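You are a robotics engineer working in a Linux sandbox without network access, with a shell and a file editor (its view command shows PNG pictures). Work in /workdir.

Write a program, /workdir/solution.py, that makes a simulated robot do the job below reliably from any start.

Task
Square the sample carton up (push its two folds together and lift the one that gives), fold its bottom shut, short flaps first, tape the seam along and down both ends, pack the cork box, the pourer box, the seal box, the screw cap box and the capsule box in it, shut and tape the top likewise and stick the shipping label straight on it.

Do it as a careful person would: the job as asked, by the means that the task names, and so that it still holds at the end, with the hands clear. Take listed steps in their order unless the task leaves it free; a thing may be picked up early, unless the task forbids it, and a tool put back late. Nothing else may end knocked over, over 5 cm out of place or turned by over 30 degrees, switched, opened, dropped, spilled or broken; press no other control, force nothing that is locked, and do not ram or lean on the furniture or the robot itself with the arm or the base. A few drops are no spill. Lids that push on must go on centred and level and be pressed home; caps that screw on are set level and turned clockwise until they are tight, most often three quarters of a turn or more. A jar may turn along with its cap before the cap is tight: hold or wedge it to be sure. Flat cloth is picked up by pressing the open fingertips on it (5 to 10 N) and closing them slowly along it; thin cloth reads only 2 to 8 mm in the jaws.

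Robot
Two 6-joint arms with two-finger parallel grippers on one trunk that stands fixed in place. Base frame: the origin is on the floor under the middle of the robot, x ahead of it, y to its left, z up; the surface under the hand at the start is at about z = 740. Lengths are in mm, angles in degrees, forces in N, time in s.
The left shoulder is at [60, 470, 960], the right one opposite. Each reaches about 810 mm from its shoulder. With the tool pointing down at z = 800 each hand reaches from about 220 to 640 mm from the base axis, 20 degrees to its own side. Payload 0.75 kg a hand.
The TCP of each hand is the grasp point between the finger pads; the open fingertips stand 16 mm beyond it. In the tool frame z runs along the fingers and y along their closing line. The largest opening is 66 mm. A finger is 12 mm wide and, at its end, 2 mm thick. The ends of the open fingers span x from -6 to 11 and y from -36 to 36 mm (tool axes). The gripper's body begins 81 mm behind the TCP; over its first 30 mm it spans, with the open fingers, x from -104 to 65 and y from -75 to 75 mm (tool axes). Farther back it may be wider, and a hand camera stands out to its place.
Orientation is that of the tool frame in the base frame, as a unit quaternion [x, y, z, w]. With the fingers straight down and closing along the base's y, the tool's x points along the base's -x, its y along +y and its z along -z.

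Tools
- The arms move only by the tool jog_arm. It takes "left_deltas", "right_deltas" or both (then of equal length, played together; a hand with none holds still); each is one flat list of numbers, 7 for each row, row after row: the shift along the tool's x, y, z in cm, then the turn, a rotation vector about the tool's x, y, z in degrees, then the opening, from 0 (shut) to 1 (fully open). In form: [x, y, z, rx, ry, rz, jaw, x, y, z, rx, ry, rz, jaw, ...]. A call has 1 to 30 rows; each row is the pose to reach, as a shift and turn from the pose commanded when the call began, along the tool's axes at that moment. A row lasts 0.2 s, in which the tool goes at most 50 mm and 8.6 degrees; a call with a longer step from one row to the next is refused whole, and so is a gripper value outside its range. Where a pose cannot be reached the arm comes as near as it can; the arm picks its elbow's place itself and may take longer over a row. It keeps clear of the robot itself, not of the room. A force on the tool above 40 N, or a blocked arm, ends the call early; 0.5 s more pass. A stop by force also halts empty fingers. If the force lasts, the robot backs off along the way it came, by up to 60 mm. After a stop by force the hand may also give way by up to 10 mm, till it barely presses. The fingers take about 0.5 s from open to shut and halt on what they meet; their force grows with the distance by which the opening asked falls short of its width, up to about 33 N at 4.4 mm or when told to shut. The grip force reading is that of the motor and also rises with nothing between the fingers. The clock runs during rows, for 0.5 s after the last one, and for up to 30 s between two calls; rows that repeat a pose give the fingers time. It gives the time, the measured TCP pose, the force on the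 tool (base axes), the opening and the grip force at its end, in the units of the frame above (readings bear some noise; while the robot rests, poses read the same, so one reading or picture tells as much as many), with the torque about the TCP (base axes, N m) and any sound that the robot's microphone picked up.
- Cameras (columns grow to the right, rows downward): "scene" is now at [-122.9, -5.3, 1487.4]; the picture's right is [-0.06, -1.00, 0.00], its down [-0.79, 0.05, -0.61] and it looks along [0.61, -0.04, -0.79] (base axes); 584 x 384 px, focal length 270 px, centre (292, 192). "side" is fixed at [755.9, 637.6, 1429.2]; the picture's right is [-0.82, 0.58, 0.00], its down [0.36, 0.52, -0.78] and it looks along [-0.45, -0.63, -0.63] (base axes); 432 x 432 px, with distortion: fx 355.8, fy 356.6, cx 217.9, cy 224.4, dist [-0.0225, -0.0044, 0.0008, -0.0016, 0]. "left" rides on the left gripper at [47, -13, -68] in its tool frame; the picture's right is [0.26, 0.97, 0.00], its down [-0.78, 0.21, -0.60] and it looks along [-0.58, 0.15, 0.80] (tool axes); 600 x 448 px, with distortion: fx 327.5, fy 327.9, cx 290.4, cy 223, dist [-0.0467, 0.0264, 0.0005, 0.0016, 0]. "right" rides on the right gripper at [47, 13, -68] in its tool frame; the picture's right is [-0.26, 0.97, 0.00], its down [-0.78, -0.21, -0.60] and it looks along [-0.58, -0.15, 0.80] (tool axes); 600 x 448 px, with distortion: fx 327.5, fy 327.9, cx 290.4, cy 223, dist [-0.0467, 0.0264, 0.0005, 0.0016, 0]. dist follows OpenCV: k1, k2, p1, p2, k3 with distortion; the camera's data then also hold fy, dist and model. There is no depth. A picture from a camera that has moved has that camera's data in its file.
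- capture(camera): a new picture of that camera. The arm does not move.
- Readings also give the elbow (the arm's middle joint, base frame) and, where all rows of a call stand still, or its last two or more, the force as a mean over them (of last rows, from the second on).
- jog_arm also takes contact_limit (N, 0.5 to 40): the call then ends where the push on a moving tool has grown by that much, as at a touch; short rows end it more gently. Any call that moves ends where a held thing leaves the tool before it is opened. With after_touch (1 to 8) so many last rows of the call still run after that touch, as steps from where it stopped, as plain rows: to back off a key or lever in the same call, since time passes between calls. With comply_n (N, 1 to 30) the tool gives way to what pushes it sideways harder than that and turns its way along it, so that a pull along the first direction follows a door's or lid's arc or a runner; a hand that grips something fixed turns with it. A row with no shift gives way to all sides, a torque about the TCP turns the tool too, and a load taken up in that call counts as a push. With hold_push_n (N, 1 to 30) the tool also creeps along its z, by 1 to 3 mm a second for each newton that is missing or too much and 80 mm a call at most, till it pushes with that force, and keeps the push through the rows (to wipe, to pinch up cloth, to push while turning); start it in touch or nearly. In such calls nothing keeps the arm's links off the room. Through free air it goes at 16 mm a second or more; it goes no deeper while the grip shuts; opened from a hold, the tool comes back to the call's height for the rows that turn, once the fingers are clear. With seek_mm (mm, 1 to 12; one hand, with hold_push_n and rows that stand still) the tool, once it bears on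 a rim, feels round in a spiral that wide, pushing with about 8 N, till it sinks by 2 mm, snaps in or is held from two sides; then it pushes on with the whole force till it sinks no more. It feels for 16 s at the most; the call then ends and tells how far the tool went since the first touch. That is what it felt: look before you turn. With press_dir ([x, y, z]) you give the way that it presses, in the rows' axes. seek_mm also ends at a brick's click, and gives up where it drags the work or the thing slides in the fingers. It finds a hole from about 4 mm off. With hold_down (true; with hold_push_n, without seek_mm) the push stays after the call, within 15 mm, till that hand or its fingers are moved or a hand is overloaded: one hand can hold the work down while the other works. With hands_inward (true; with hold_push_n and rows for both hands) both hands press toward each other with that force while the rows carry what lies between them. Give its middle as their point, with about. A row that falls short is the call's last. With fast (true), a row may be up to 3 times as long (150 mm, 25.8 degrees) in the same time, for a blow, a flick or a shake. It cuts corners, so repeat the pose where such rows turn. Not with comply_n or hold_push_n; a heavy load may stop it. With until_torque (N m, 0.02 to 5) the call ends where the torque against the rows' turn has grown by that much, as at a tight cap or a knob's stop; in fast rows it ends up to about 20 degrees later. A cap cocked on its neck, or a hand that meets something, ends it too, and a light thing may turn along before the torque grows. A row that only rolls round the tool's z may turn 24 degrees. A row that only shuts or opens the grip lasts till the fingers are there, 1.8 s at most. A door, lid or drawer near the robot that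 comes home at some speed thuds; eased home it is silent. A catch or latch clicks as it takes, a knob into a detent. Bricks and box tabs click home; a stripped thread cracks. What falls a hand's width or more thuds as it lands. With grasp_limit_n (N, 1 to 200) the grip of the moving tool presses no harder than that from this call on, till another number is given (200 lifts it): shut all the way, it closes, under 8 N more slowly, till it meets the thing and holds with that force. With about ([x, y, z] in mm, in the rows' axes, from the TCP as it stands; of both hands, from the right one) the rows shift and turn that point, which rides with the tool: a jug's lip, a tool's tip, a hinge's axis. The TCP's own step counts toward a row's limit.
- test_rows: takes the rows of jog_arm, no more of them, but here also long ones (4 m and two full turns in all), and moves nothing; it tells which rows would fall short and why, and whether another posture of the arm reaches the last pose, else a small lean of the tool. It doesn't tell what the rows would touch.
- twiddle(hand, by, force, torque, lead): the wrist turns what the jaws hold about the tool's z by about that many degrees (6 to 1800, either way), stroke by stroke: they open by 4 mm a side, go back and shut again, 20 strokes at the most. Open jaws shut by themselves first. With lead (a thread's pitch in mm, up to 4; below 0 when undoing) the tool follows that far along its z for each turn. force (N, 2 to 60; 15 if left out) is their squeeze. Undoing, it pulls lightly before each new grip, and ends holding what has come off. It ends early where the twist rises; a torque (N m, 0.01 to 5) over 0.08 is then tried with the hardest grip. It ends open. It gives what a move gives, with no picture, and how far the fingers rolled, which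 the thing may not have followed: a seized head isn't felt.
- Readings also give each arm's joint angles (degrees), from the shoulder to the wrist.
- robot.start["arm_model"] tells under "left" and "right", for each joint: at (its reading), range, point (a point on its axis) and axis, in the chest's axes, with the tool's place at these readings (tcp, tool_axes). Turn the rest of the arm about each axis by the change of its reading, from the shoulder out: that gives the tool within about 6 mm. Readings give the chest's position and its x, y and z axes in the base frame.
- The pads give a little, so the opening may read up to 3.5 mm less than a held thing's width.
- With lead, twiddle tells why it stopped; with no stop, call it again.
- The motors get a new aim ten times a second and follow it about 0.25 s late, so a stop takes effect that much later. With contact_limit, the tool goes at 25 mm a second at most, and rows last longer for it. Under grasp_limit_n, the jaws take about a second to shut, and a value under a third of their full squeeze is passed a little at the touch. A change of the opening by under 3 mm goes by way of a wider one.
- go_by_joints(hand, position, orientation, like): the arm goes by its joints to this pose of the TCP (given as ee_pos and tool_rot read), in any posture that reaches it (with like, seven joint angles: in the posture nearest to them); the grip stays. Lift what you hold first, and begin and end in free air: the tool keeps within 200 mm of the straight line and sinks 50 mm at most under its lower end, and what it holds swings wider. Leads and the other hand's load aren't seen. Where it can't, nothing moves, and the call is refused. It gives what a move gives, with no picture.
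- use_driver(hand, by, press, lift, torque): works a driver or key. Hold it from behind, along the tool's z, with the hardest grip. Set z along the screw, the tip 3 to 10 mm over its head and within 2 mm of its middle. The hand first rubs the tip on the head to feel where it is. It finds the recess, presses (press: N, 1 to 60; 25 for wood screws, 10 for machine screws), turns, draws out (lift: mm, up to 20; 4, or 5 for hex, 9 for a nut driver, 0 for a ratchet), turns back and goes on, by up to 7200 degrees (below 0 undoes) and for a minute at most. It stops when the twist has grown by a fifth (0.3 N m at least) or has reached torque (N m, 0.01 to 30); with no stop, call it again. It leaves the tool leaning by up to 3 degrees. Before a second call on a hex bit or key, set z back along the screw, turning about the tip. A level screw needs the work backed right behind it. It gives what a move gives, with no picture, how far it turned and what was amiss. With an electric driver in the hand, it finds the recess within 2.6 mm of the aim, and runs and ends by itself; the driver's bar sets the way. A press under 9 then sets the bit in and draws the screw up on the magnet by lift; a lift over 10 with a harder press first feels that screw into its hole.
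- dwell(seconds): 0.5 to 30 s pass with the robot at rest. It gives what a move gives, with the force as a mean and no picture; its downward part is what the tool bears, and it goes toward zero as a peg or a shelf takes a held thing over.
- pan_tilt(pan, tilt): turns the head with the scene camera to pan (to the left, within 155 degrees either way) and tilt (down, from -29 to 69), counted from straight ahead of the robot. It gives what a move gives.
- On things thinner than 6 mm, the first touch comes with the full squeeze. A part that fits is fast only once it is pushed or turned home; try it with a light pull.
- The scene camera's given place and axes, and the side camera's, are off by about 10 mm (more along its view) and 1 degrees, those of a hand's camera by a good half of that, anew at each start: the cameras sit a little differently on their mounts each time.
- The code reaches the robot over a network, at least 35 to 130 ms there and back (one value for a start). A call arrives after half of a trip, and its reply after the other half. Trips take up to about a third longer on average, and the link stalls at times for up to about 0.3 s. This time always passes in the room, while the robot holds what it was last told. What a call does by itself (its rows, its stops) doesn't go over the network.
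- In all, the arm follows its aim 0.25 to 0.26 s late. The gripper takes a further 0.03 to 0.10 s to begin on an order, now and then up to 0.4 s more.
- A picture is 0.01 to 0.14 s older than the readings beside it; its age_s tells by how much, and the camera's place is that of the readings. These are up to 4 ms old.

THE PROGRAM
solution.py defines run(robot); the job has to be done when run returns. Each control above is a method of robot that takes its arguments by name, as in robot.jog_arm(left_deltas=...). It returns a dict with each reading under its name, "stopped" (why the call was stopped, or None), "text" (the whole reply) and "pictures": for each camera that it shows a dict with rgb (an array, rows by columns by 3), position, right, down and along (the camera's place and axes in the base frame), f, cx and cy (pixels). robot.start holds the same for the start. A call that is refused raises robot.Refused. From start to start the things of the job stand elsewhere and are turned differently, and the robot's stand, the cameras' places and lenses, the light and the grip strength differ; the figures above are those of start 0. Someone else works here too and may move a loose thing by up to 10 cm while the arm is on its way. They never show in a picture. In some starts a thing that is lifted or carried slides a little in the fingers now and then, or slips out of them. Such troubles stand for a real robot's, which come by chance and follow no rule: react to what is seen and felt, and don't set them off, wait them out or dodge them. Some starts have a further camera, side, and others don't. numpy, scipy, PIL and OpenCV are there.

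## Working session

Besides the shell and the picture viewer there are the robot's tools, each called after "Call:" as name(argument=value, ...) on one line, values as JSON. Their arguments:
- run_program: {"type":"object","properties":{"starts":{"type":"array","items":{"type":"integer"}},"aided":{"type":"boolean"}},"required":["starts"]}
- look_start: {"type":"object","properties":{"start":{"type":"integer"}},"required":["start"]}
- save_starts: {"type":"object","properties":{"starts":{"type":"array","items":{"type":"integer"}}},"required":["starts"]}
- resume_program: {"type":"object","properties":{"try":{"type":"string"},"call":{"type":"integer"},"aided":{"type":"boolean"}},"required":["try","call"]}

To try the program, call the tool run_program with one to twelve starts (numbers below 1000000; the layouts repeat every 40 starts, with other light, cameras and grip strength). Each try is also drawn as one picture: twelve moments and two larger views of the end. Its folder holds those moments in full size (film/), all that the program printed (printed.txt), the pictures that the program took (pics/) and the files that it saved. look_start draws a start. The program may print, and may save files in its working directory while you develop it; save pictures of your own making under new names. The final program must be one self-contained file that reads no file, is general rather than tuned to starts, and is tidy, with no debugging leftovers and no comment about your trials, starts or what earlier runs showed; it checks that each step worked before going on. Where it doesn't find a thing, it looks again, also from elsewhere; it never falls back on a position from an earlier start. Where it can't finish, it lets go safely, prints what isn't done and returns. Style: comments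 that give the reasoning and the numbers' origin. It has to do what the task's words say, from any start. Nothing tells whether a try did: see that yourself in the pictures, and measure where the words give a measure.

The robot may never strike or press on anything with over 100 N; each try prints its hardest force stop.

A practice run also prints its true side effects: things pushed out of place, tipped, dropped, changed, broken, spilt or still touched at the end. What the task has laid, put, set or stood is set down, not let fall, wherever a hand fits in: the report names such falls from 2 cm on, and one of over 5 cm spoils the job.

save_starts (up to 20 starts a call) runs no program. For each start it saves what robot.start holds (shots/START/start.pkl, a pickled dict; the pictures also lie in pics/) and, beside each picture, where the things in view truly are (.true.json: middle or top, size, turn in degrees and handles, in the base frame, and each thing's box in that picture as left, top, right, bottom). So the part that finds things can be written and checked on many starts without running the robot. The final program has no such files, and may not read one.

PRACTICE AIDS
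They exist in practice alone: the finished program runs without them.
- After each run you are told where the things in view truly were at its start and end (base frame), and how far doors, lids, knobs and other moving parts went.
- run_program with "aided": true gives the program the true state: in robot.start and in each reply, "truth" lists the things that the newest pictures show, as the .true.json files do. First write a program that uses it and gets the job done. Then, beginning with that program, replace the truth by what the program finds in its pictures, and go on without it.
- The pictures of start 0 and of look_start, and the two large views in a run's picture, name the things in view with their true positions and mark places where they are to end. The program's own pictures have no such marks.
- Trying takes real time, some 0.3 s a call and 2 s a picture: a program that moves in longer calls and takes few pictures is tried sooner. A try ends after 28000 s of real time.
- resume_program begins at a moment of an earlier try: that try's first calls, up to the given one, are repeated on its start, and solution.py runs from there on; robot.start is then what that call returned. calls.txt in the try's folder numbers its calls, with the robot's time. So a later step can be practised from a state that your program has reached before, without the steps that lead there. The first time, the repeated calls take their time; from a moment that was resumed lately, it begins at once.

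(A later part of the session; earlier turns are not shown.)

Call:
run_program(starts=[0,2,5,7,13,24], aided=true)

```text
start 0: the program ran to its end; ended at 1013 s after 637 calls; force stops 0; side effects: none; picture: runs/086_start0/film.png
truly, at the start (base frame, mm): sample carton middle [426.0, -107.0, 742.0], turned -108.0 degrees; cork box middle [229.0, 158.0, 759.0], turned 21.0 degrees; sample carton inside top [383.0, -93.0, 828.0], turned -108.0 degrees; pourer box middle [383.0, 354.0, 760.0], turned -151.0 degrees; seal box middle [417.0, 112.0, 757.0], turned 176.0 degrees; screw cap box middle [248.0, 298.0, 758.0], turned -143.0 degrees; capsule box middle [383.0, 199.0, 760.0], turned -72.0 degrees; shipping label middle [536.0, 148.0, 815.0], turned -63.0 degrees; red tape gun middle [417.0, -508.0, 769.0], turned 29.0 degrees; sample carton back top flap middle [463.0, -297.0, 752.0], turned to 0.0 degrees (shut 90.0, open 0.0); label feeder middle [559.0, 160.0, 777.0], turned -63.0 degrees; leaflet middle [709.0, -293.0, 873.0], turned -88.0 degrees; sample carton back wall middle [374.0, -269.0, 752.0], turned to 178.0 degrees (shut 90.0, open 0.0); sample carton left bottom flap middle [351.0, -46.0, 749.0], turned to 0.0 degrees (shut 90.0, open 0.0); sample carton left wall middle [437.0, -73.0, 749.0], turned to 2.0 degrees (shut 90.0, open 0.0); sample carton front bottom flap middle [337.0, -78.0, 742.0], turned to 0.0 degrees (shut 90.0, open 0.0)
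truly, at the end (base frame, mm): sample carton middle [423.0, -135.0, 792.0], turned -48.0 degrees; cork box middle [392.0, -229.0, 766.0], turned 132.0 degrees; sample carton inside top [359.0, -193.0, 748.0], turned -48.0 degrees; pourer box middle [395.0, -233.0, 805.0], turned 133.0 degrees; seal box middle [359.0, -128.0, 764.0], turned -48.0 degrees; screw cap box middle [303.0, -175.0, 765.0], turned 132.0 degrees; capsule box middle [309.0, -168.0, 803.0], turned 131.0 degrees; shipping label middle [398.0, -164.0, 845.0], turned -138.0 degrees; red tape gun middle [422.0, -509.0, 769.0], turned 29.0 degrees
truly, parts that move: sample carton back top flap turns from 90 (shut) to 0 (open) degrees: 0 at the start, -1.6 to 90.3 on the way, 89.8 at the end; sample carton back wall turns from 90 (shut) to 0 (open) degrees: 178 at the start, 50.1 to 178 on the way, 90.2 at the end; sample carton left bottom flap turns from 90 (shut) to 0 (open) degrees: 0 at the start, 0 to 101.7 on the way, 89.7 at the end; sample carton left wall turns from 90 (shut) to 0 (open) degrees: 2 at the start, 2 to 129.9 on the way, 89.8 at the end; sample carton front bottom flap turns from 90 (shut) to 0 (open) degrees: 0 at the start, 0 to 90.3 on the way, 90 at the end; sample carton back bottom flap turns from 90 (shut) to 0 (open) degrees: 0 at the start, 0 to 90.3 on the way, 90 at the end; sample carton front top flap turns from 90 (shut) to 0 (open) degrees: 0 at the start, -1.2 to 90.3 on the way, 90.2 at the end; sample carton left top flap turns from 90 (shut) to 0 (open) degrees: 0 at the start, -0.7 to 99.9 on the way, 89.9 at the end

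start 2: the program ran to its end; ended at 868 s after 561 calls; force stops 0; side effects: sample carton is still touched; picture: runs/086_start2/film.png
truly, at the start (base frame, mm): cork box middle [376.0, 81.0, 759.0], turned -18.0 degrees; sample carton inside top [450.0, -115.0, 828.0], turned -90.0 degrees; pourer box middle [470.0, 100.0, 760.0], turned -93.0 degrees; seal box middle [549.0, 61.0, 757.0], turned -179.0 degrees; screw cap box middle [409.0, 294.0, 758.0], turned -121.0 degrees; capsule box middle [617.0, 254.0, 760.0], turned 72.0 degrees; shipping label middle [655.0, 110.0, 815.0], turned -90.0 degrees; sample carton left bottom flap middle [405.0, -80.0, 749.0], turned to 0.0 degrees (shut 90.0, open 0.0); sample carton front bottom flap middle [401.0, -115.0, 742.0], turned to 0.0 degrees (shut 90.0, open 0.0); sample carton back bottom flap middle [401.0, -285.0, 752.0], turned to 0.0 degrees (shut 90.0, open 0.0); sample carton left wall middle [495.0, -80.0, 749.0], turned to 2.0 degrees (shut 90.0, open 0.0); sample carton back wall middle [495.0, -285.0, 752.0], turned to 178.0 degrees (shut 90.0, open 0.0); label feeder middle [681.0, 110.0, 777.0], turned -90.0 degrees; sample carton left top flap middle [585.0, -80.0, 749.0], turned to 0.0 degrees (shut 90.0, open 0.0)
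truly, at the end (base frame, mm): sample carton middle [174.0, -174.0, 837.0], turned -90.0 degrees; cork box middle [477.0, 381.0, 759.0], turned -60.0 degrees; sample carton inside top [245.0, -174.0, 905.0], turned -90.0 degrees; pourer box middle [578.0, 379.0, 760.0], turned 90.0 degrees; seal box middle [499.0, 254.0, 757.0], turned -91.0 degrees; screw cap box middle [409.0, 294.0, 758.0], turned -121.0 degrees; capsule box middle [617.0, 254.0, 760.0], turned 72.0 degrees; shipping label middle [655.0, 110.0, 815.0], turned -90.0 degrees; sample carton right bottom flap middle [245.0, -256.0, 908.0], turned to 89.7 degrees (shut 90.0, open 0.0); sample carton right wall middle [258.0, -299.0, 863.0], turned to 87.7 degrees (shut 90.0, open 0.0); sample carton back bottom flap middle [284.0, -180.0, 924.0], turned to 89.3 degrees (shut 90.0, open 0.0); sample carton front bottom flap middle [201.0, -174.0, 899.0], turned to 89.3 degrees (shut 90.0, open 0.0); sample carton back wall middle [341.0, -180.0, 888.0], turned to 92.3 degrees (shut 90.0, open 0.0); sample carton right top flap middle [283.0, -299.0, 776.0], turned to 0.0 degrees (shut 90.0, open 0.0); sample carton left bottom flap middle [242.0, -98.0, 907.0], turned to 89.7 degrees (shut 90.0, open 0.0); sample carton back top flap middle [367.0, -180.0, 798.0], turned to 1.3 degrees (shut 90.0, open 0.0)
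truly, parts that move: sample carton left bottom flap turns from 90 (shut) to 0 (open) degrees: 0 at the start, 0 to 119.1 on the way, 89.7 at the end; sample carton front bottom flap turns from 90 (shut) to 0 (open) degrees: 0 at the start, 0 to 90.3 on the way, 89.3 at the end; sample carton back bottom flap turns from 90 (shut) to 0 (open) degrees: 0 at the start, 0 to 90.3 on the way, 89.3 at the end; sample carton left wall turns from 90 (shut) to 0 (open) degrees: 2 at the start, 2 to 131.1 on the way, 87.7 at the end; sample carton back wall turns from 90 (shut) to 0 (open) degrees: 178 at the start, 48.9 to 178 on the way, 92.3 at the end; sample carton left top flap turns from 90 (shut) to 0 (open) degrees: 0 at the start, 0 to 1.5 on the way, 1.3 at the end; sample carton front top flap turns from 90 (shut) to 0 (open) degrees: 0 at the start, -1.1 to 3.1 on the way, -1.1 at the end; sample carton back top flap turns from 90 (shut) to 0 (open) degrees: 0 at the start, 0 to 1.4 on the way, 1.3 at the end
FAILED seal Stuck('there is no way to carry the carton')

start 5: the program ran to its end; ended at 1431 s after 853 calls; force stops 0; side effects: none; picture: runs/086_start5/film.png
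truly, at the start (base frame, mm): sample carton middle [426.0, -79.0, 742.0], turned -113.0 degrees; cork box middle [396.0, 318.0, 759.0], turned 100.0 degrees; sample carton inside top [385.0, -61.0, 828.0], turned -113.0 degrees; pourer box middle [448.0, 119.0, 760.0], turned 86.0 degrees; seal box middle [500.0, 358.0, 757.0], turned 16.0 degrees; screw cap box middle [289.0, 216.0, 758.0], turned 94.0 degrees; capsule box middle [309.0, 105.0, 760.0], turned -153.0 degrees; shipping label middle [542.0, 199.0, 815.0], turned -74.0 degrees; sample carton left bottom flap middle [357.0, -11.0, 749.0], turned to 0.0 degrees (shut 90.0, open 0.0); sample carton front bottom flap middle [340.0, -42.0, 742.0], turned to 0.0 degrees (shut 90.0, open 0.0); sample carton left wall middle [440.0, -46.0, 749.0], turned to 2.0 degrees (shut 90.0, open 0.0); sample carton back bottom flap middle [273.0, -198.0, 752.0], turned to 0.0 degrees (shut 90.0, open 0.0); sample carton back wall middle [359.0, -235.0, 752.0], turned to 178.0 degrees (shut 90.0, open 0.0); sample carton left top flap middle [523.0, -82.0, 749.0], turned to 0.0 degrees (shut 90.0, open 0.0); sample carton front top flap middle [512.0, -116.0, 742.0], turned to 0.0 degrees (shut 90.0, open 0.0); sample carton back top flap middle [445.0, -272.0, 752.0], turned to 0.0 degrees (shut 90.0, open 0.0)
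truly, at the end (base frame, mm): sample carton inside top [346.0, -180.0, 748.0], turned -53.0 degrees; pourer box middle [385.0, -229.0, 805.0], turned -54.0 degrees; seal box middle [348.0, -111.0, 764.0], turned -54.0 degrees; screw cap box middle [292.0, -160.0, 765.0], turned -54.0 degrees; capsule box middle [301.0, -153.0, 803.0], turned 128.0 degrees; shipping label middle [377.0, -153.0, 845.0], turned -145.0 degrees
truly, parts that move: sample carton left bottom flap turns from 90 (shut) to 0 (open) degrees: 0 at the start, 0 to 108.4 on the way, 89.7 at the end; sample carton front bottom flap turns from 90 (shut) to 0 (open) degrees: 0 at the start, 0 to 90.3 on the way, 90 at the end; sample carton left wall turns from 90 (shut) to 0 (open) degrees: 2 at the start, 2 to 131.4 on the way, 89.8 at the end; sample carton back bottom flap turns from 90 (shut) to 0 (open) degrees: 0 at the start, 0 to 90.3 on the way, 90 at the end; sample carton back wall turns from 90 (shut) to 0 (open) degrees: 178 at the start, 48.6 to 178 on the way, 90.2 at the end; sample carton left top flap turns from 90 (shut) to 0 (open) degrees: 0 at the start, 0 to 99.9 on the way, 90 at the end; sample carton front top flap turns from 90 (shut) to 0 (open) degrees: 0 at the start, 0 to 90.3 on the way, 90.2 at the end; sample carton back top flap turns from 90 (shut) to 0 (open) degrees: 0 at the start, -1.9 to 90.3 on the way, 89.8 at the end

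start 7: the program ran to its end; ended at 1022 s after 615 calls; force stops 0; side effects: none; picture: runs/086_start7/film.png
truly, at the start (base frame, mm): sample carton middle [383.0, -165.0, 742.0], turned -80.0 degrees; cork box middle [324.0, 66.0, 759.0], turned -50.0 degrees; sample carton inside top [339.0, -173.0, 828.0], turned -80.0 degrees; pourer box middle [422.0, 51.0, 760.0], turned 82.0 degrees; seal box middle [515.0, 146.0, 757.0], turned 107.0 degrees; screw cap box middle [355.0, 187.0, 758.0], turned -43.0 degrees; capsule box middle [357.0, 274.0, 760.0], turned 179.0 degrees; shipping label middle [639.0, 82.0, 815.0], turned -91.0 degrees; sample carton left bottom flap middle [288.0, -146.0, 749.0], turned to 0.0 degrees (shut 90.0, open 0.0); sample carton front bottom flap middle [290.0, -181.0, 742.0], turned to 0.0 degrees (shut 90.0, open 0.0); sample carton left wall middle [377.0, -131.0, 749.0], turned to 2.0 degrees (shut 90.0, open 0.0); sample carton left top flap middle [465.0, -116.0, 749.0], turned to 0.0 degrees (shut 90.0, open 0.0); sample carton front top flap middle [475.0, -150.0, 742.0], turned to 0.0 degrees (shut 90.0, open 0.0); sample carton back bottom flap middle [318.0, -348.0, 752.0], turned to 0.0 degrees (shut 90.0, open 0.0); sample carton back wall middle [411.0, -333.0, 752.0], turned to 178.0 degrees (shut 90.0, open 0.0); sample carton right bottom flap middle [328.0, -382.0, 745.0], turned to -0.0 degrees (shut 90.0, open 0.0)
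truly, at the end (base frame, mm): cork box middle [393.0, -259.0, 766.0], turned -54.0 degrees; sample carton inside top [364.0, -217.0, 748.0], turned -54.0 degrees; pourer box middle [397.0, -263.0, 805.0], turned -54.0 degrees; seal box middle [370.0, -152.0, 764.0], turned -57.0 degrees; screw cap box middle [308.0, -187.0, 765.0], turned -58.0 degrees; capsule box middle [312.0, -185.0, 803.0], turned 126.0 degrees; shipping label middle [397.0, -192.0, 845.0], turned -145.0 degrees; clamp disc middle [375.0, 815.0, 750.0], turned -90.0 degrees
truly, parts that move: sample carton left bottom flap turns from 90 (shut) to 0 (open) degrees: 0 at the start, 0 to 110.6 on the way, 89.7 at the end; sample carton front bottom flap turns from 90 (shut) to 0 (open) degrees: 0 at the start, 0 to 90.3 on the way, 90 at the end; sample carton left wall turns from 90 (shut) to 0 (open) degrees: 2 at the start, 2 to 128.3 on the way, 89.5 at the end; sample carton left top flap turns from 90 (shut) to 0 (open) degrees: 0 at the start, 0 to 99.8 on the way, 90 at the end; sample carton front top flap turns from 90 (shut) to 0 (open) degrees: 0 at the start, -0.6 to 90.3 on the way, 90.2 at the end; sample carton back bottom flap turns from 90 (shut) to 0 (open) degrees: 0 at the start, 0 to 90.3 on the way, 90 at the end; sample carton back wall turns from 90 (shut) to 0 (open) degrees: 178 at the start, 51.7 to 178 on the way, 90.5 at the end; sample carton right bottom flap turns from 90 (shut) to 0 (open) degrees: -0 at the start, -0 to 97.5 on the way, 89.7 at the end

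start 13: the program ran to its end; ended at 1060 s after 676 calls; force stops 0; side effects: none; picture: runs/086_start13/film.png
truly, at the start (base frame, mm): sample carton middle [412.0, -148.0, 742.0], turned -73.0 degrees; cork box middle [325.0, 63.0, 759.0], turned -103.0 degrees; sample carton inside top [370.0, -162.0, 828.0], turned -73.0 degrees; pourer box middle [417.0, 59.0, 760.0], turned -102.0 degrees; seal box middle [521.0, 65.0, 757.0], turned -131.0 degrees; screw cap box middle [389.0, 222.0, 758.0], turned -8.0 degrees; capsule box middle [571.0, 220.0, 760.0], turned 18.0 degrees; shipping label middle [618.0, 39.0, 815.0], turned -82.0 degrees; sample carton left bottom flap middle [316.0, -142.0, 749.0], turned to 0.0 degrees (shut 90.0, open 0.0); sample carton front bottom flap middle [323.0, -177.0, 742.0], turned to 0.0 degrees (shut 90.0, open 0.0); sample carton left wall middle [402.0, -115.0, 749.0], turned to 2.0 degrees (shut 90.0, open 0.0); sample carton left top flap middle [488.0, -88.0, 749.0], turned to 0.0 degrees (shut 90.0, open 0.0); sample carton front top flap middle [502.0, -120.0, 742.0], turned to 0.0 degrees (shut 90.0, open 0.0); sample carton back bottom flap middle [374.0, -339.0, 752.0], turned to 0.0 degrees (shut 90.0, open 0.0); sample carton back wall middle [463.0, -310.0, 752.0], turned to 178.0 degrees (shut 90.0, open 0.0); label feeder middle [644.0, 43.0, 777.0], turned -82.0 degrees
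truly, at the end (base frame, mm): cork box middle [412.0, -233.0, 766.0], turned 140.0 degrees; sample carton inside top [372.0, -201.0, 748.0], turned -43.0 degrees; pourer box middle [414.0, -235.0, 805.0], turned -40.0 degrees; seal box middle [364.0, -133.0, 764.0], turned 140.0 degrees; screw cap box middle [316.0, -187.0, 765.0], turned -39.0 degrees; capsule box middle [323.0, -185.0, 803.0], turned -42.0 degrees; shipping label middle [404.0, -171.0, 846.0], turned -135.0 degrees; clamp disc middle [375.0, 765.0, 750.0], turned -90.0 degrees
truly, parts that move: sample carton left bottom flap turns from 90 (shut) to 0 (open) degrees: 0 at the start, 0 to 104.1 on the way, 89.7 at the end; sample carton front bottom flap turns from 90 (shut) to 0 (open) degrees: 0 at the start, 0 to 90.3 on the way, 90 at the end; sample carton left wall turns from 90 (shut) to 0 (open) degrees: 2 at the start, 2 to 128.5 on the way, 89.3 at the end; sample carton left top flap turns from 90 (shut) to 0 (open) degrees: 0 at the start, 0 to 99.9 on the way, 90 at the end; sample carton front top flap turns from 90 (shut) to 0 (open) degrees: 0 at the start, 0 to 90.3 on the way, 90.3 at the end; sample carton back bottom flap turns from 90 (shut) to 0 (open) degrees: 0 at the start, 0 to 90.3 on the way, 90 at the end; sample carton back wall turns from 90 (shut) to 0 (open) degrees: 178 at the start, 51.5 to 178 on the way, 90.7 at the end; sample carton right bottom flap turns from 90 (shut) to 0 (open) degrees: -0 at the start, -0 to 92.9 on the way, 89.7 at the end

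start 24: the program ran to its end; ended at 1224 s after 773 calls; force stops 1, the hardest at 40 N; side effects: none; picture: runs/086_start24/film.png
truly, at the start (base frame, mm): sample carton middle [475.0, -91.0, 742.0], turned -77.0 degrees; cork box middle [330.0, 75.0, 759.0], turned -70.0 degrees; sample carton inside top [432.0, -102.0, 828.0], turned -77.0 degrees; pourer box middle [613.0, 307.0, 760.0], turned -14.0 degrees; seal box middle [438.0, 126.0, 757.0], turned 88.0 degrees; screw cap box middle [350.0, 228.0, 758.0], turned -29.0 degrees; capsule box middle [410.0, 347.0, 760.0], turned -90.0 degrees; shipping label middle [552.0, 169.0, 815.0], turned -123.0 degrees; sample carton left bottom flap middle [380.0, -78.0, 749.0], turned to 0.0 degrees (shut 90.0, open 0.0); sample carton front bottom flap middle [384.0, -113.0, 742.0], turned to 0.0 degrees (shut 90.0, open 0.0); sample carton left wall middle [467.0, -57.0, 749.0], turned to 2.0 degrees (shut 90.0, open 0.0); sample carton back bottom flap middle [424.0, -278.0, 752.0], turned to 0.0 degrees (shut 90.0, open 0.0); label feeder middle [574.0, 154.0, 777.0], turned -123.0 degrees; sample carton left top flap middle [555.0, -36.0, 749.0], turned to 0.0 degrees (shut 90.0, open 0.0); sample carton front top flap middle [566.0, -70.0, 742.0], turned to 0.0 degrees (shut 90.0, open 0.0); sample carton back wall middle [515.0, -257.0, 752.0], turned to 178.0 degrees (shut 90.0, open 0.0)
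truly, at the end (base frame, mm): sample carton middle [423.0, -144.0, 792.0], turned -46.0 degrees; cork box middle [412.0, -253.0, 766.0], turned 133.0 degrees; pourer box middle [403.0, -252.0, 805.0], turned -48.0 degrees; seal box middle [363.0, -137.0, 764.0], turned -46.0 degrees; screw cap box middle [305.0, -182.0, 765.0], turned -46.0 degrees; capsule box middle [312.0, -185.0, 803.0], turned 133.0 degrees; shipping label middle [394.0, -174.0, 845.0], turned -135.0 degrees
truly, parts that move: sample carton left bottom flap turns from 90 (shut) to 0 (open) degrees: 0 at the start, 0 to 99.8 on the way, 89.7 at the end; sample carton front bottom flap turns from 90 (shut) to 0 (open) degrees: 0 at the start, 0 to 90.3 on the way, 90 at the end; sample carton left wall turns from 90 (shut) to 0 (open) degrees: 2 at the start, 2 to 128.7 on the way, 89.1 at the end; sample carton back bottom flap turns from 90 (shut) to 0 (open) degrees: 0 at the start, 0 to 90.3 on the way, 90 at the end; sample carton left top flap turns from 90 (shut) to 0 (open) degrees: 0 at the start, -0.6 to 99.9 on the way, 90 at the end; sample carton front top flap turns from 90 (shut) to 0 (open) degrees: 0 at the start, -0.7 to 90.3 on the way, 90.3 at the end; sample carton back wall turns from 90 (shut) to 0 (open) degrees: 178 at the start, 51.3 to 178 on the way, 90.9 at the end; sample carton back top flap turns from 90 (shut) to 0 (open) degrees: 0 at the start, -1.6 to 90.3 on the way, 89.8 at the end
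```

View /workdir/runs/086_start0/film.png

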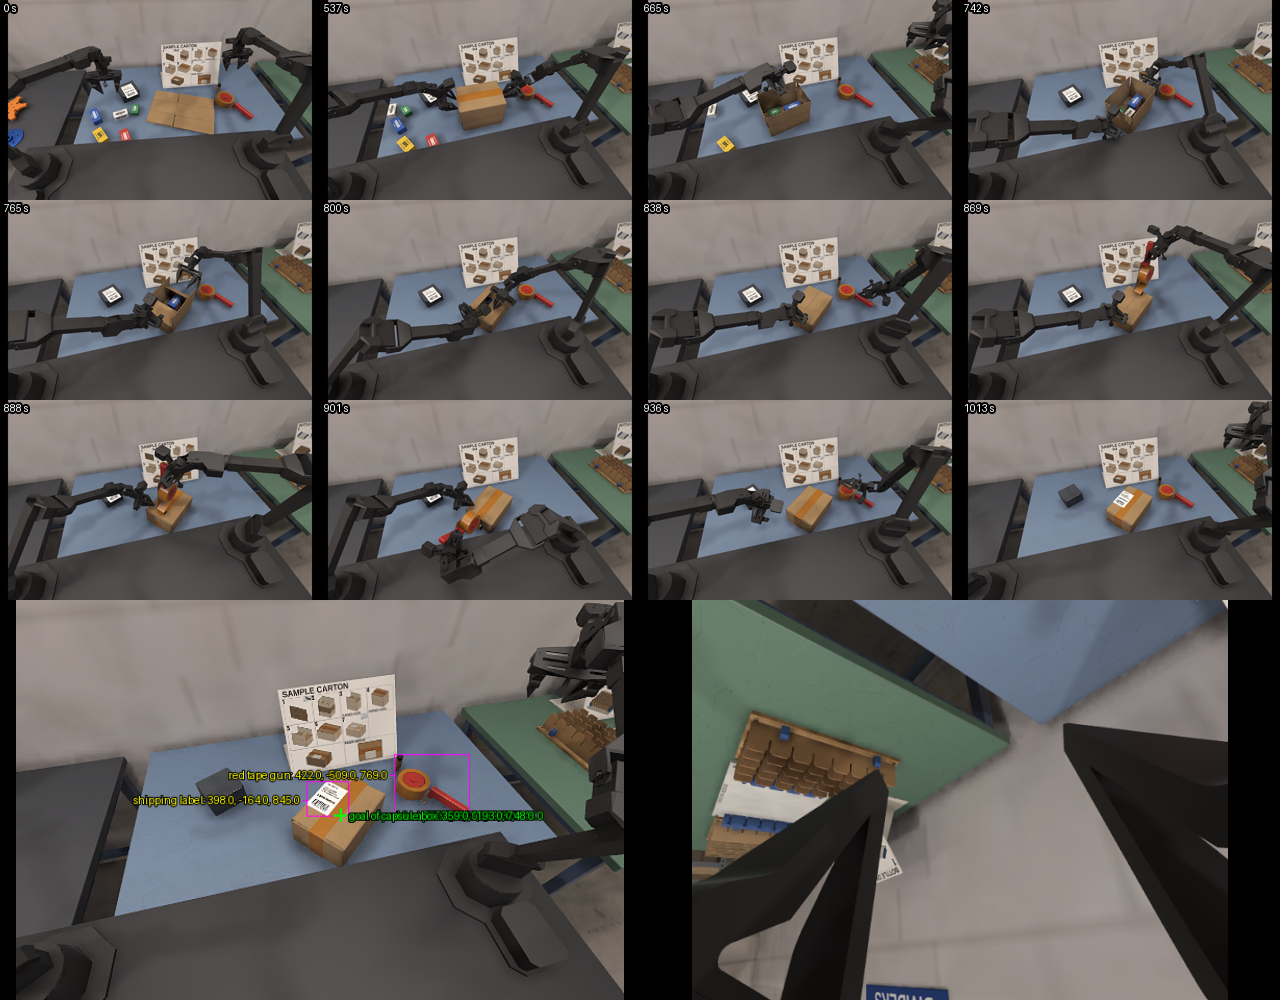

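```bash
cd /workdir; cat tmp/dry40.txt | cut -c1-220; cat tools/lg.sh; W=170 tools/lg.sh 086_start2 3 | head -80
```

```text
0 19s 244 T [355,-190,-47]:12 B [360,-130,-90]:16 P [355,-40,-77]:8 F [380,-80,-90]:10 S [480,400,30]:10 D 0 
1 8s 157 T [355,-190,-47]:12 B [360,-130,-90]:16 P [355,-40,-77]:8 F [420,-60,-100]:11 S [460,440,90]:10 [600,440,90]:8 D 0 STUCK the right hand cannot reach [ 448. -462.  872.]
2 20s 104 T [370,-210,-52]:13 B [405,-130,-90]:19 P [355,-40,-77]:8 F [494,-114,-90]:11 S [360,380,30]:12 [480,380,120]:10 [600,360,330]:8 [400,400,0]:16 D 0 
3 21s 156 T [355,-190,-47]:12 B [360,-130,-90]:16 P [355,-40,-77]:8 F [380,-200,-80]:14 S [440,360,0]:10 [540,340,60]:9 [480,240,90]:8 D 0 
4 18s 164 T [355,-190,-47]:12 B [360,-130,-90]:16 P [355,-40,-77]:8 F [377,-104,-76]:10 S [400,400,30]:14 D 0 
5 20s 188 T [355,-190,-47]:12 B [360,-130,-90]:16 P [355,-40,-77]:8 F [420,-100,-100]:11 S [380,420,30]:10 [500,440,0]:11 D 0 
6 19s 183 T [355,-190,-47]:12 B [360,-130,-90]:16 P [355,-40,-77]:8 F [340,-160,-80]:11 S [400,320,0]:9 [560,260,60]:8 [500,160,0]:11 D 0 
7 17s 154 T [355,-190,-47]:12 B [360,-130,-90]:16 P [355,-40,-77]:8 F [360,-160,-80]:12 S [400,380,30]:12 [500,360,90]:11 D 0 
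8 19s 157 T [355,-190,-47]:12 B [360,-130,-90]:16 P [355,-40,-77]:8 F [445,-165,-90]:13 S [400,340,0]:10 [520,340,60]:12 D 0 
9 19s 176 T [355,-190,-47]:12 B [360,-130,-90]:16 P [355,-40,-77]:8 F [340,-120,-80]:10 S [400,400,0]:12 [280,380,60]:12 D 0 
10 17s 176 T [355,-190,-47]:12 B [360,-130,-90]:16 P [355,-40,-77]:8 F [414,-164,-87]:12 S [460,380,120]:13 D 0 
11 20s 160 T [355,-190,-47]:12 B [360,-130,-90]:16 P [355,-40,-77]:8 F [428,-116,-100]:11 S [440,380,30]:10 [560,380,60]:14 [320,180,30]:8 D 0 
12 18s 176 T [355,-190,-47]:12 B [360,-130,-90]:16 P [355,-40,-77]:8 F [380,-120,-90]:13 S [400,380,30]:13 [280,380,60]:12 D 0 
13 18s 152 T [355,-190,-47]:12 B [360,-130,-90]:16 P [355,-40,-77]:8 F [412,-148,-73]:10 S [380,360,0]:9 [480,340,60]:10 [380,100,30]:8 [580,380,0]:9 D 0 
14 18s 188 T [355,-190,-47]:12 B [360,-130,-90]:16 P [355,-40,-77]:8 F [340,-120,-80]:10 S [400,400,30]:12 D 0 
15 19s 179 T [355,-190,-47]:12 B [360,-130,-90]:16 P [325,-55,-77]:5 F [340,-220,-80]:12 S [400,300,0]:12 [280,300,0]:11 [500,280,90]:11 D 0 
16 20s 149 T [355,-190,-47]:12 B [360,-130,-90]:16 P [355,-40,-77]:8 F [460,-180,-80]:11 S [380,360,0]:9 [300,120,90]:9 [500,360,0]:10 [300,120,270]:16 [320,280,0]:12 [400,360,0]:14 D 0 
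17 18s 161 T [355,-190,-47]:12 B [360,-130,-90]:16 P [355,-40,-77]:8 F [440,-60,-90]:14 S [400,420,330]:10 D 0 
18 26s 217 T [355,-210,-52]:13 B [360,-130,-90]:17 P [325,5,-69]:0 F [340,-100,-80]:5 S [420,320,0]:10 [300,300,0]:12 [540,320,30]:8 [560,240,30]:10 D 0 
19 23s 147 T [355,-190,-47]:12 B [360,-130,-90]:16 P [355,-40,-77]:8 F [351,-196,-81]:14 S [380,360,0]:9 [500,340,90]:11 [280,120,270]:11 [600,360,0]:12 D 0 STUCK the left arm finds no free way to [412. 164. 830.]
20 21s 184 T [355,-190,-47]:12 B [360,-130,-90]:16 P [355,-40,-77]:8 F [395,-15,-90]:11 S [420,400,90]:14 [500,400,0]:9 D 1 
21 8s 168 T [355,-190,-47]:12 B [360,-130,-90]:16 P [355,-40,-77]:8 F [460,-60,-100]:14 S [400,400,30]:10 [300,440,60]:12 [460,340,30]:10 D 0 STUCK the right hand cannot reach [ 432. -492.  762.]
22 31s 104 T [370,-210,-52]:13 B [405,-130,-90]:19 P [355,-40,-77]:8 F [460,-120,-90]:14 S [360,380,30]:12 [480,400,0]:14 [360,380,300]:8 D 0 
23 10s 199 T [355,-190,-47]:12 B [360,-130,-90]:16 P [355,-40,-77]:8 F [340,-100,-80]:11 S [480,380,60]:12 [300,400,90]:9 D 0 STUCK the right hand cannot reach [ 446. -559.  822.]
24 29s 160 T [355,-190,-47]:12 B [360,-130,-90]:16 P [355,-40,-77]:8 F [400,-80,-80]:11 S [340,420,60]:12 [460,440,0]:10 D 0 
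25 24s 188 T [355,-190,-47]:12 B [360,-130,-90]:16 P [355,-40,-77]:8 F [380,-160,-90]:14 S [380,360,0]:9 [500,340,60]:12 [600,360,90]:9 D 0 
26 22s 191 T [355,-190,-47]:12 B [360,-130,-90]:16 P [355,-40,-77]:8 F [400,-120,-90]:12 S [400,360,0]:10 [300,340,90]:11 [520,340,30]:10 D 0 
27 20s 157 T [355,-190,-47]:12 B [360,-130,-90]:16 P [355,-40,-77]:8 F [420,-80,-90]:16 S [460,380,120]:12 [300,380,60]:10 D 0 
28 19s 188 T [355,-190,-47]:12 B [360,-130,-90]:16 P [355,-40,-77]:8 F [340,-220,-100]:12 S [440,300,0]:11 [540,300,0]:10 [460,220,0]:10 [580,220,30]:11 D 0 
29 20s 169 T [355,-190,-47]:12 B [360,-130,-90]:16 P [355,-40,-77]:8 F [445,-65,-90]:14 S [400,400,120]:14 [300,400,90]:10 D 0 
30 2s 232 T [355,-190,-47]:12 B [360,-130,-90]:14 P [325,-40,-69]:-11 F S D 0 STUCK there is no way to pack the carton
31 21s 159 T [355,-190,-47]:12 B [360,-130,-90]:16 P [355,-40,-77]:8 F [400,-180,-80]:12 S [380,360,0]:9 [540,340,0]:10 [340,280,0]:12 [580,260,90]:9 D 0 
32 18s 149 T [355,-190,-47]:12 B [360,-130,-90]:16 P [355,-40,-77]:8 F [420,-140,-100]:15 S [400,360,0]:11 [300,320,90]:11 [520,340,30]:10 D 0 
33 21s 106 T [370,-210,-52]:13 B [405,-130,-90]:19 P [355,-40,-77]:8 F [495,-115,-90]:13 S [400,400,0]:10 [540,400,30]:11 [500,180,90]:8 D 1 
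34 19s 138 T [355,-190,-47]:12 B [360,-130,-90]:10 P [355,-40,-77]:8 F [380,-80,-90]:13 S [340,420,60]:11 D 0 
35 19s 166 T [355,-190,-47]:12 B [360,-130,-90]:16 P [355,-40,-77]:8 F [440,-160,-80]:11 S [400,360,0]:10 [500,340,90]:13 [300,320,30]:9 D 0 
36 20s 157 T [355,-190,-47]:12 B [360,-130,-90]:16 P [355,-40,-77]:8 F [440,-100,-70]:10 S [380,420,30]:12 D 0 
37 21s 192 T [355,-190,-47]:12 B [360,-130,-90]:16 P [355,-40,-77]:8 F [340,-60,-80]:11 S [400,440,30]:14 [540,420,120]:12 D 0 
38 19s 147 T [355,-190,-47]:12 B [360,-130,-90]:16 P [355,-40,-77]:8 F [445,-165,-90]:13 S [380,360,0]:9 [500,340,60]:9 [280,120,270]:9 [400,280,90]:9 D 0 
39 18s 142 T [355,-190,-47]:12 B [360,-130,-90]:16 P [355,-40,-77]:8 F [360,-140,-80]:13 S [560,320,90]:12 [480,220,30]:10 [340,100,90]:8 [380,180,90]:10 D 0 
#!/bin/bash
# lg.sh RUN [from-stage-name] [exclude-regex]
for d in /workdir/runs/$1; do echo "## $(basename $d)"; sed -n "/===== .*${2:-}/,\$p" $d/log.txt | grep -v "^  File\|^    [a-zA-Z^~]\|^Traceback\|^$" | grep -v "${3:-spot }" | sed 's/array//g; s/  */ /g; s/\[ /[/g' | cut -c1-${W:-170}; done
## 086_start2
59 ===== 1 lay_out t 143.6 cpu 7
59 v23 tape the carton [370 -210 -52] 10.3
59 v23 fold the carton [405 -130 -90] 18.6
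59 v23 pack the carton [355 -40 -77] 6.4
59 ===== 2 square t 143.6 cpu 8
59 v23 square the carton [501.1 -118.75 -90.86] 11.1
59 v23 pick cork Grip(end=0, tilt=0, lean=0, slack=17) 14.0
66 v25 set the cork box aside ((480, 380, 120), Grip(end=0, tilt=0, lean=0, slack=8)) 11.6
71 watch over lF[-1,0,1][1,0,0] rF[3,0,-2][-4,-2,4] no truth
73 watch down lF[-1,-1,0][1,2,0] rF[3,0,-2][-4,-2,4] no truth
77 v29 pick pourer Grip(end=1, tilt=15, lean=0, slack=17) 6.7
83 v31 set the pourer box aside ((580, 380, 90), Grip(end=0, tilt=15, lean=0, slack=8)) 10.8
85 watch over lF[0,0,-1][1,0,1] rF[3,0,-2][-4,-2,4] no truth
87 watch down lF[1,0,-1][0,1,2] rF[3,0,-2][-4,-2,4] no truth
91 v35 pick seal Grip(end=0, tilt=42, lean=0, slack=17) 8.1
100 v37 set the seal box aside ((500, 260, 90), Grip(end=0, tilt=42, lean=0, slack=8)) 8.1
105 watch over lF[0,0,1][0,0,-2] rF[3,0,-2][-4,-2,5] c[495, -201, 735] yaw -90.0 tilt 90.0 th 2.0 [0, 0, 0, 0]
107 watch down lF[1,-1,-2][0,1,4] rF[3,0,-2][-4,-2,5] c[495, -201, 735] yaw -90.0 tilt 90.0 th 2.0 [0, 0, 0, 0]
129 v44 heights ({'left': -0.37273041553128206, 'right': -0.7142696327564408}, {'left': ([-124.1, -35. , 3.7]), 'right': ([293.6, -33.9, 12. ])}) None
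130 v44 force 3 {'left': ([-118.3, -36.1, 5.1]), 'right': ([290.8, -32.9, 12.7])} 409.1
131 v44 force 8 {'left': ([-101. , -50.8, 7.9]), 'right': ([274.4, -33.8, 14.8])} 375.8
132 v44 square the carton [499.3 -112.97 -90.23] 12.7
156 v50 heights ({'left': -0.879166784777726, 'right': -0.6966414067589994}, {'left': ([-125.5, -34.6, 3. ]), 'right': ([294.2, -33.8, 11.4])}) None
157 v50 force 3 {'left': ([-118.5, -49.3, 4.2]), 'right': ([291.8, -31.5, 13. ])} 410.8
158 v50 force 8 {'left': ([-101.6, -63.1, 8.8]), 'right': ([272.9, -33.1, 15.2])} 375.7
159 v50 square the carton [460. -120. -90.] 13.2
159 v50 drag the carton (-35, 0, 65, 0) 14.6
159 v50 drag the carton (0, -25, 65, 180) 14.4
169 v53 drag the carton (-35, 0, 65, 0) 13.0
169 v53 drag the carton (0, -25, 65, 180) 14.4
197 v62 heights ({'left': -0.6295915706443109, 'right': -0.5941867905886511}, {'left': ([-123.4, -9.6, 3.2]), 'right': ([293.9, -9.4, 11.5])}) None
198 v62 force 3 {'left': ([-120.1, -10.2, 3.6]), 'right': ([291.2, -8.1, 11.8])} 411.4
199 v62 force 8 {'left': ([-99.8, -22.8, 11.3]), 'right': ([272.4, -9.2, 14.1])} 372.5
200 v62 square the carton [459.38 -126.01 -88.62] 13.0
225 v68 heights ({'left': -1.0338607851694404, 'right': -0.8100870551087382}, {'left': ([-124.7, -12.7, 2.9]), 'right': ([294.4, -34.1, 11.1])}) None
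226 v68 force 3 {'left': ([-122.3, -9. , 5.3]), 'right': ([289.3, -32.1, 11.2])} 412.2
227 v68 force 8 {'left': ([-107.4, -19.2, 13.1]), 'right': ([273.6, -33.1, 12.2])} 381.3
228 v68 square the carton [460. -140. -90.] 13.6
246 force {'right': [-13.2, -2.5, 27.3]}
254 v74 heights ({'left': -0.881574018666174, 'right': -0.8029245770547959}, {'left': ([-122.6, -9.7, 2.9]), 'right': ([292.3, -36.7, 11.9])}) None
255 v74 force 3 {'left': ([-121.3, -11. , 5.2]), 'right': ([290.3, -35.6, 12.5])} 412.5
256 v74 force 8 {'left': ([-114.2, -10.3, 10.1]), 'right': ([286.6, -35.5, 13.4])} 401.6
257 v74 force 14 {'left': ([-91.2, -31.3, 16.1]), 'right': ([259.4, -41.3, 16.2])} 350.7
258 v74 square the carton [450.64 -118.3 -85.55] 13.6
284 v80 heights ({'left': -0.6612407535101736, 'right': -0.7218019033861083}, {'left': ([-124.2, -10.9, 3.4]), 'right': ([293.6, -8.4, 12.2])}) None
285 v80 force 3 {'left': ([-119. , -11.1, 6. ]), 'right': ([286.3, -7.8, 13.4])} 405.4
286 v80 force 8 {'left': ([-105.2, -20.3, 9.3]), 'right': ([274.3, -10.9, 15. ])} 379.7
287 v80 square the carton [452.47 -94.48 -87.85] 13.7
297 force {'left': [-14.2, 17.4, 25.1]}
305 v83 heights ({'left': -1.0728035587537077, 'right': -0.9850018449376421}, {'left': ([-125.4, -6.3, 3. ]), 'right': ([294.5, -8.8, 8.7])}) None
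306 v83 force 3 {'left': ([-117.4, -12.8, 3.1]), 'right': ([293.8, -8.4, 9.7])} 411.3
307 v83 force 8 {'left': ([-114.9, -13.5, 2.9]), 'right': ([296.6, -7.2, 10.4])} 411.6
308 v83 force 14 {'left': ([-113.1, -13. , 2.9]), 'right': ([297.9, -7.9, 11.2])} 411.2
309 force {'left': [-9.0, 29.7, 7.4]}
309 v83 force 20 {'left': ([-111.2, -11.4, 2.9]), 'right': ([299.9, -7.9, 12.4])} 411.2
310 watch squeezed lF[-2,-13,2][-1,-9,0] rF[0,25,-4][3,-10,4] c[452, -200, 749] yaw -85.8 tilt 89.7 th 3.1 [0, 0, 0, 0]
311 v84 lifted {'left': ([-109.1, -10.9, 3.1]), 'right': ([290.3, -4.9, 67.2])} 404.5
312 watch lifted lF[-4,-5,4][0,-11,0] rF[0,19,-5][6,-10,6] c[454, -196, 777] yaw -85.3 tilt 89.6 th 22.3 [0, 0, 0, 0]
314 watch rolling lF[0,2,3][-8,-10,2] rF[-2,5,-2][5,-6,1] c[447, -154, 821] yaw -83.7 tilt 90.0 th 62.9 [0, 0, 0, 0]
316 watch rolling lF[1,7,6][-23,-15,-8] rF[-3,4,-2][7,-4,5] c[440, -144, 858] yaw -80.2 tilt 89.2 th 90.6 [0, 0, 0, 0]
318 watch rolling lF[1,6,5][-23,-14,-12] rF[-3,4,-2][7,-3,5] c[440, -146, 905] yaw -78.6 tilt 87.8 th 131.1 [0, 0, 0, 0]
320 watch rolling lF[2,6,4][-20,-18,0] rF[-2,3,-3][5,1,6] c[441, -146, 825] yaw -80.6 tilt 89.9 th 72.7 [0, 0, 0, 0]
322 watch rolling lF[3,3,1][-18,-18,5] rF[-2,4,-4][7,-2,7] c[442, -156, 821] yaw -80.8 tilt 89.9 th 66.1 [0, 0, 0, 0]
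326 v93 carton [437.7 -117.9 -80. 61.9] 89.0
326 true c[443, -161, 819] yaw -81.0 tilt 90.0 th 62.3 [0, 0, 0, 0]
333 v96 carton [437.6 -118.6 -80.9 62.3] 83.2
333 true c[443, -161, 819] yaw -81.0 tilt 90.0 th 62.3 [0, 0, 0, 0]
335 watch raising lF[-3,-1,2][3,-2,0] rF[2,12,-1][1,-6,0] c[439, -124, 830] yaw -81.3 tilt 89.9 th 91.1 [0, 0, 0, 0]
337 watch raising lF[-3,0,2][-1,-4,0] rF[3,13,-2][0,-7,0] c[432, -128, 916] yaw -82.8 tilt 54.3 th 91.1 [0, 0, 0, 0]
339 watch raising lF[0,-6,0][0,-1,1] rF[1,10,-2][1,-4,2] c[404, -135, 892] yaw -91.9 tilt 0.8 th 90.6 [0, 0, 0, 0]
341 watch raising lF[-1,-6,0][1,-1,2] rF[2,11,-3][1,-5,4] c[405, -135, 878] yaw -92.0 tilt 0.6 th 90.8 [0, 0, 0, 0]
343 watch raising lF[-2,2,1][1,0,-2] rF[1,3,-1][0,-4,-1] c[404, -135, 876] yaw -91.7 tilt 0.0 th 89.8 [0, 0, 0, 0]
346 v104 carton [403.9 -133.8 -91. 2.1 0.3 1.5 -0.1 -1.1] 75.2
346 true c[404, -135, 876] yaw -91.7 tilt 0.0 th 89.8 [0, 0, 0, 0]
346 ===== 3 close_bottom t 492.2 cpu 21
356 v107 carton [403.8 -132. -91. 1.4 3.4 1.5 1.6 0.5] 83.7
356 true c[403, -135, 876] yaw -91.7 tilt 0.1 th 89.8 [0, 0, 0, 0]
358 watch tuck lF[-2,0,-1][6,1,6] rF[0,6,-3][4,-7,3] c[408, -137, 876] yaw -91.6 tilt 0.1 th 89.4 [15, 15, 0, 0]
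360 watch tuck lF[-3,2,-1][9,2,1] rF[1,8,-4][6,-10,1] c[409, -136, 876] yaw -91.7 tilt 0.1 th 91.4 [55, 54, 0, 0]
```

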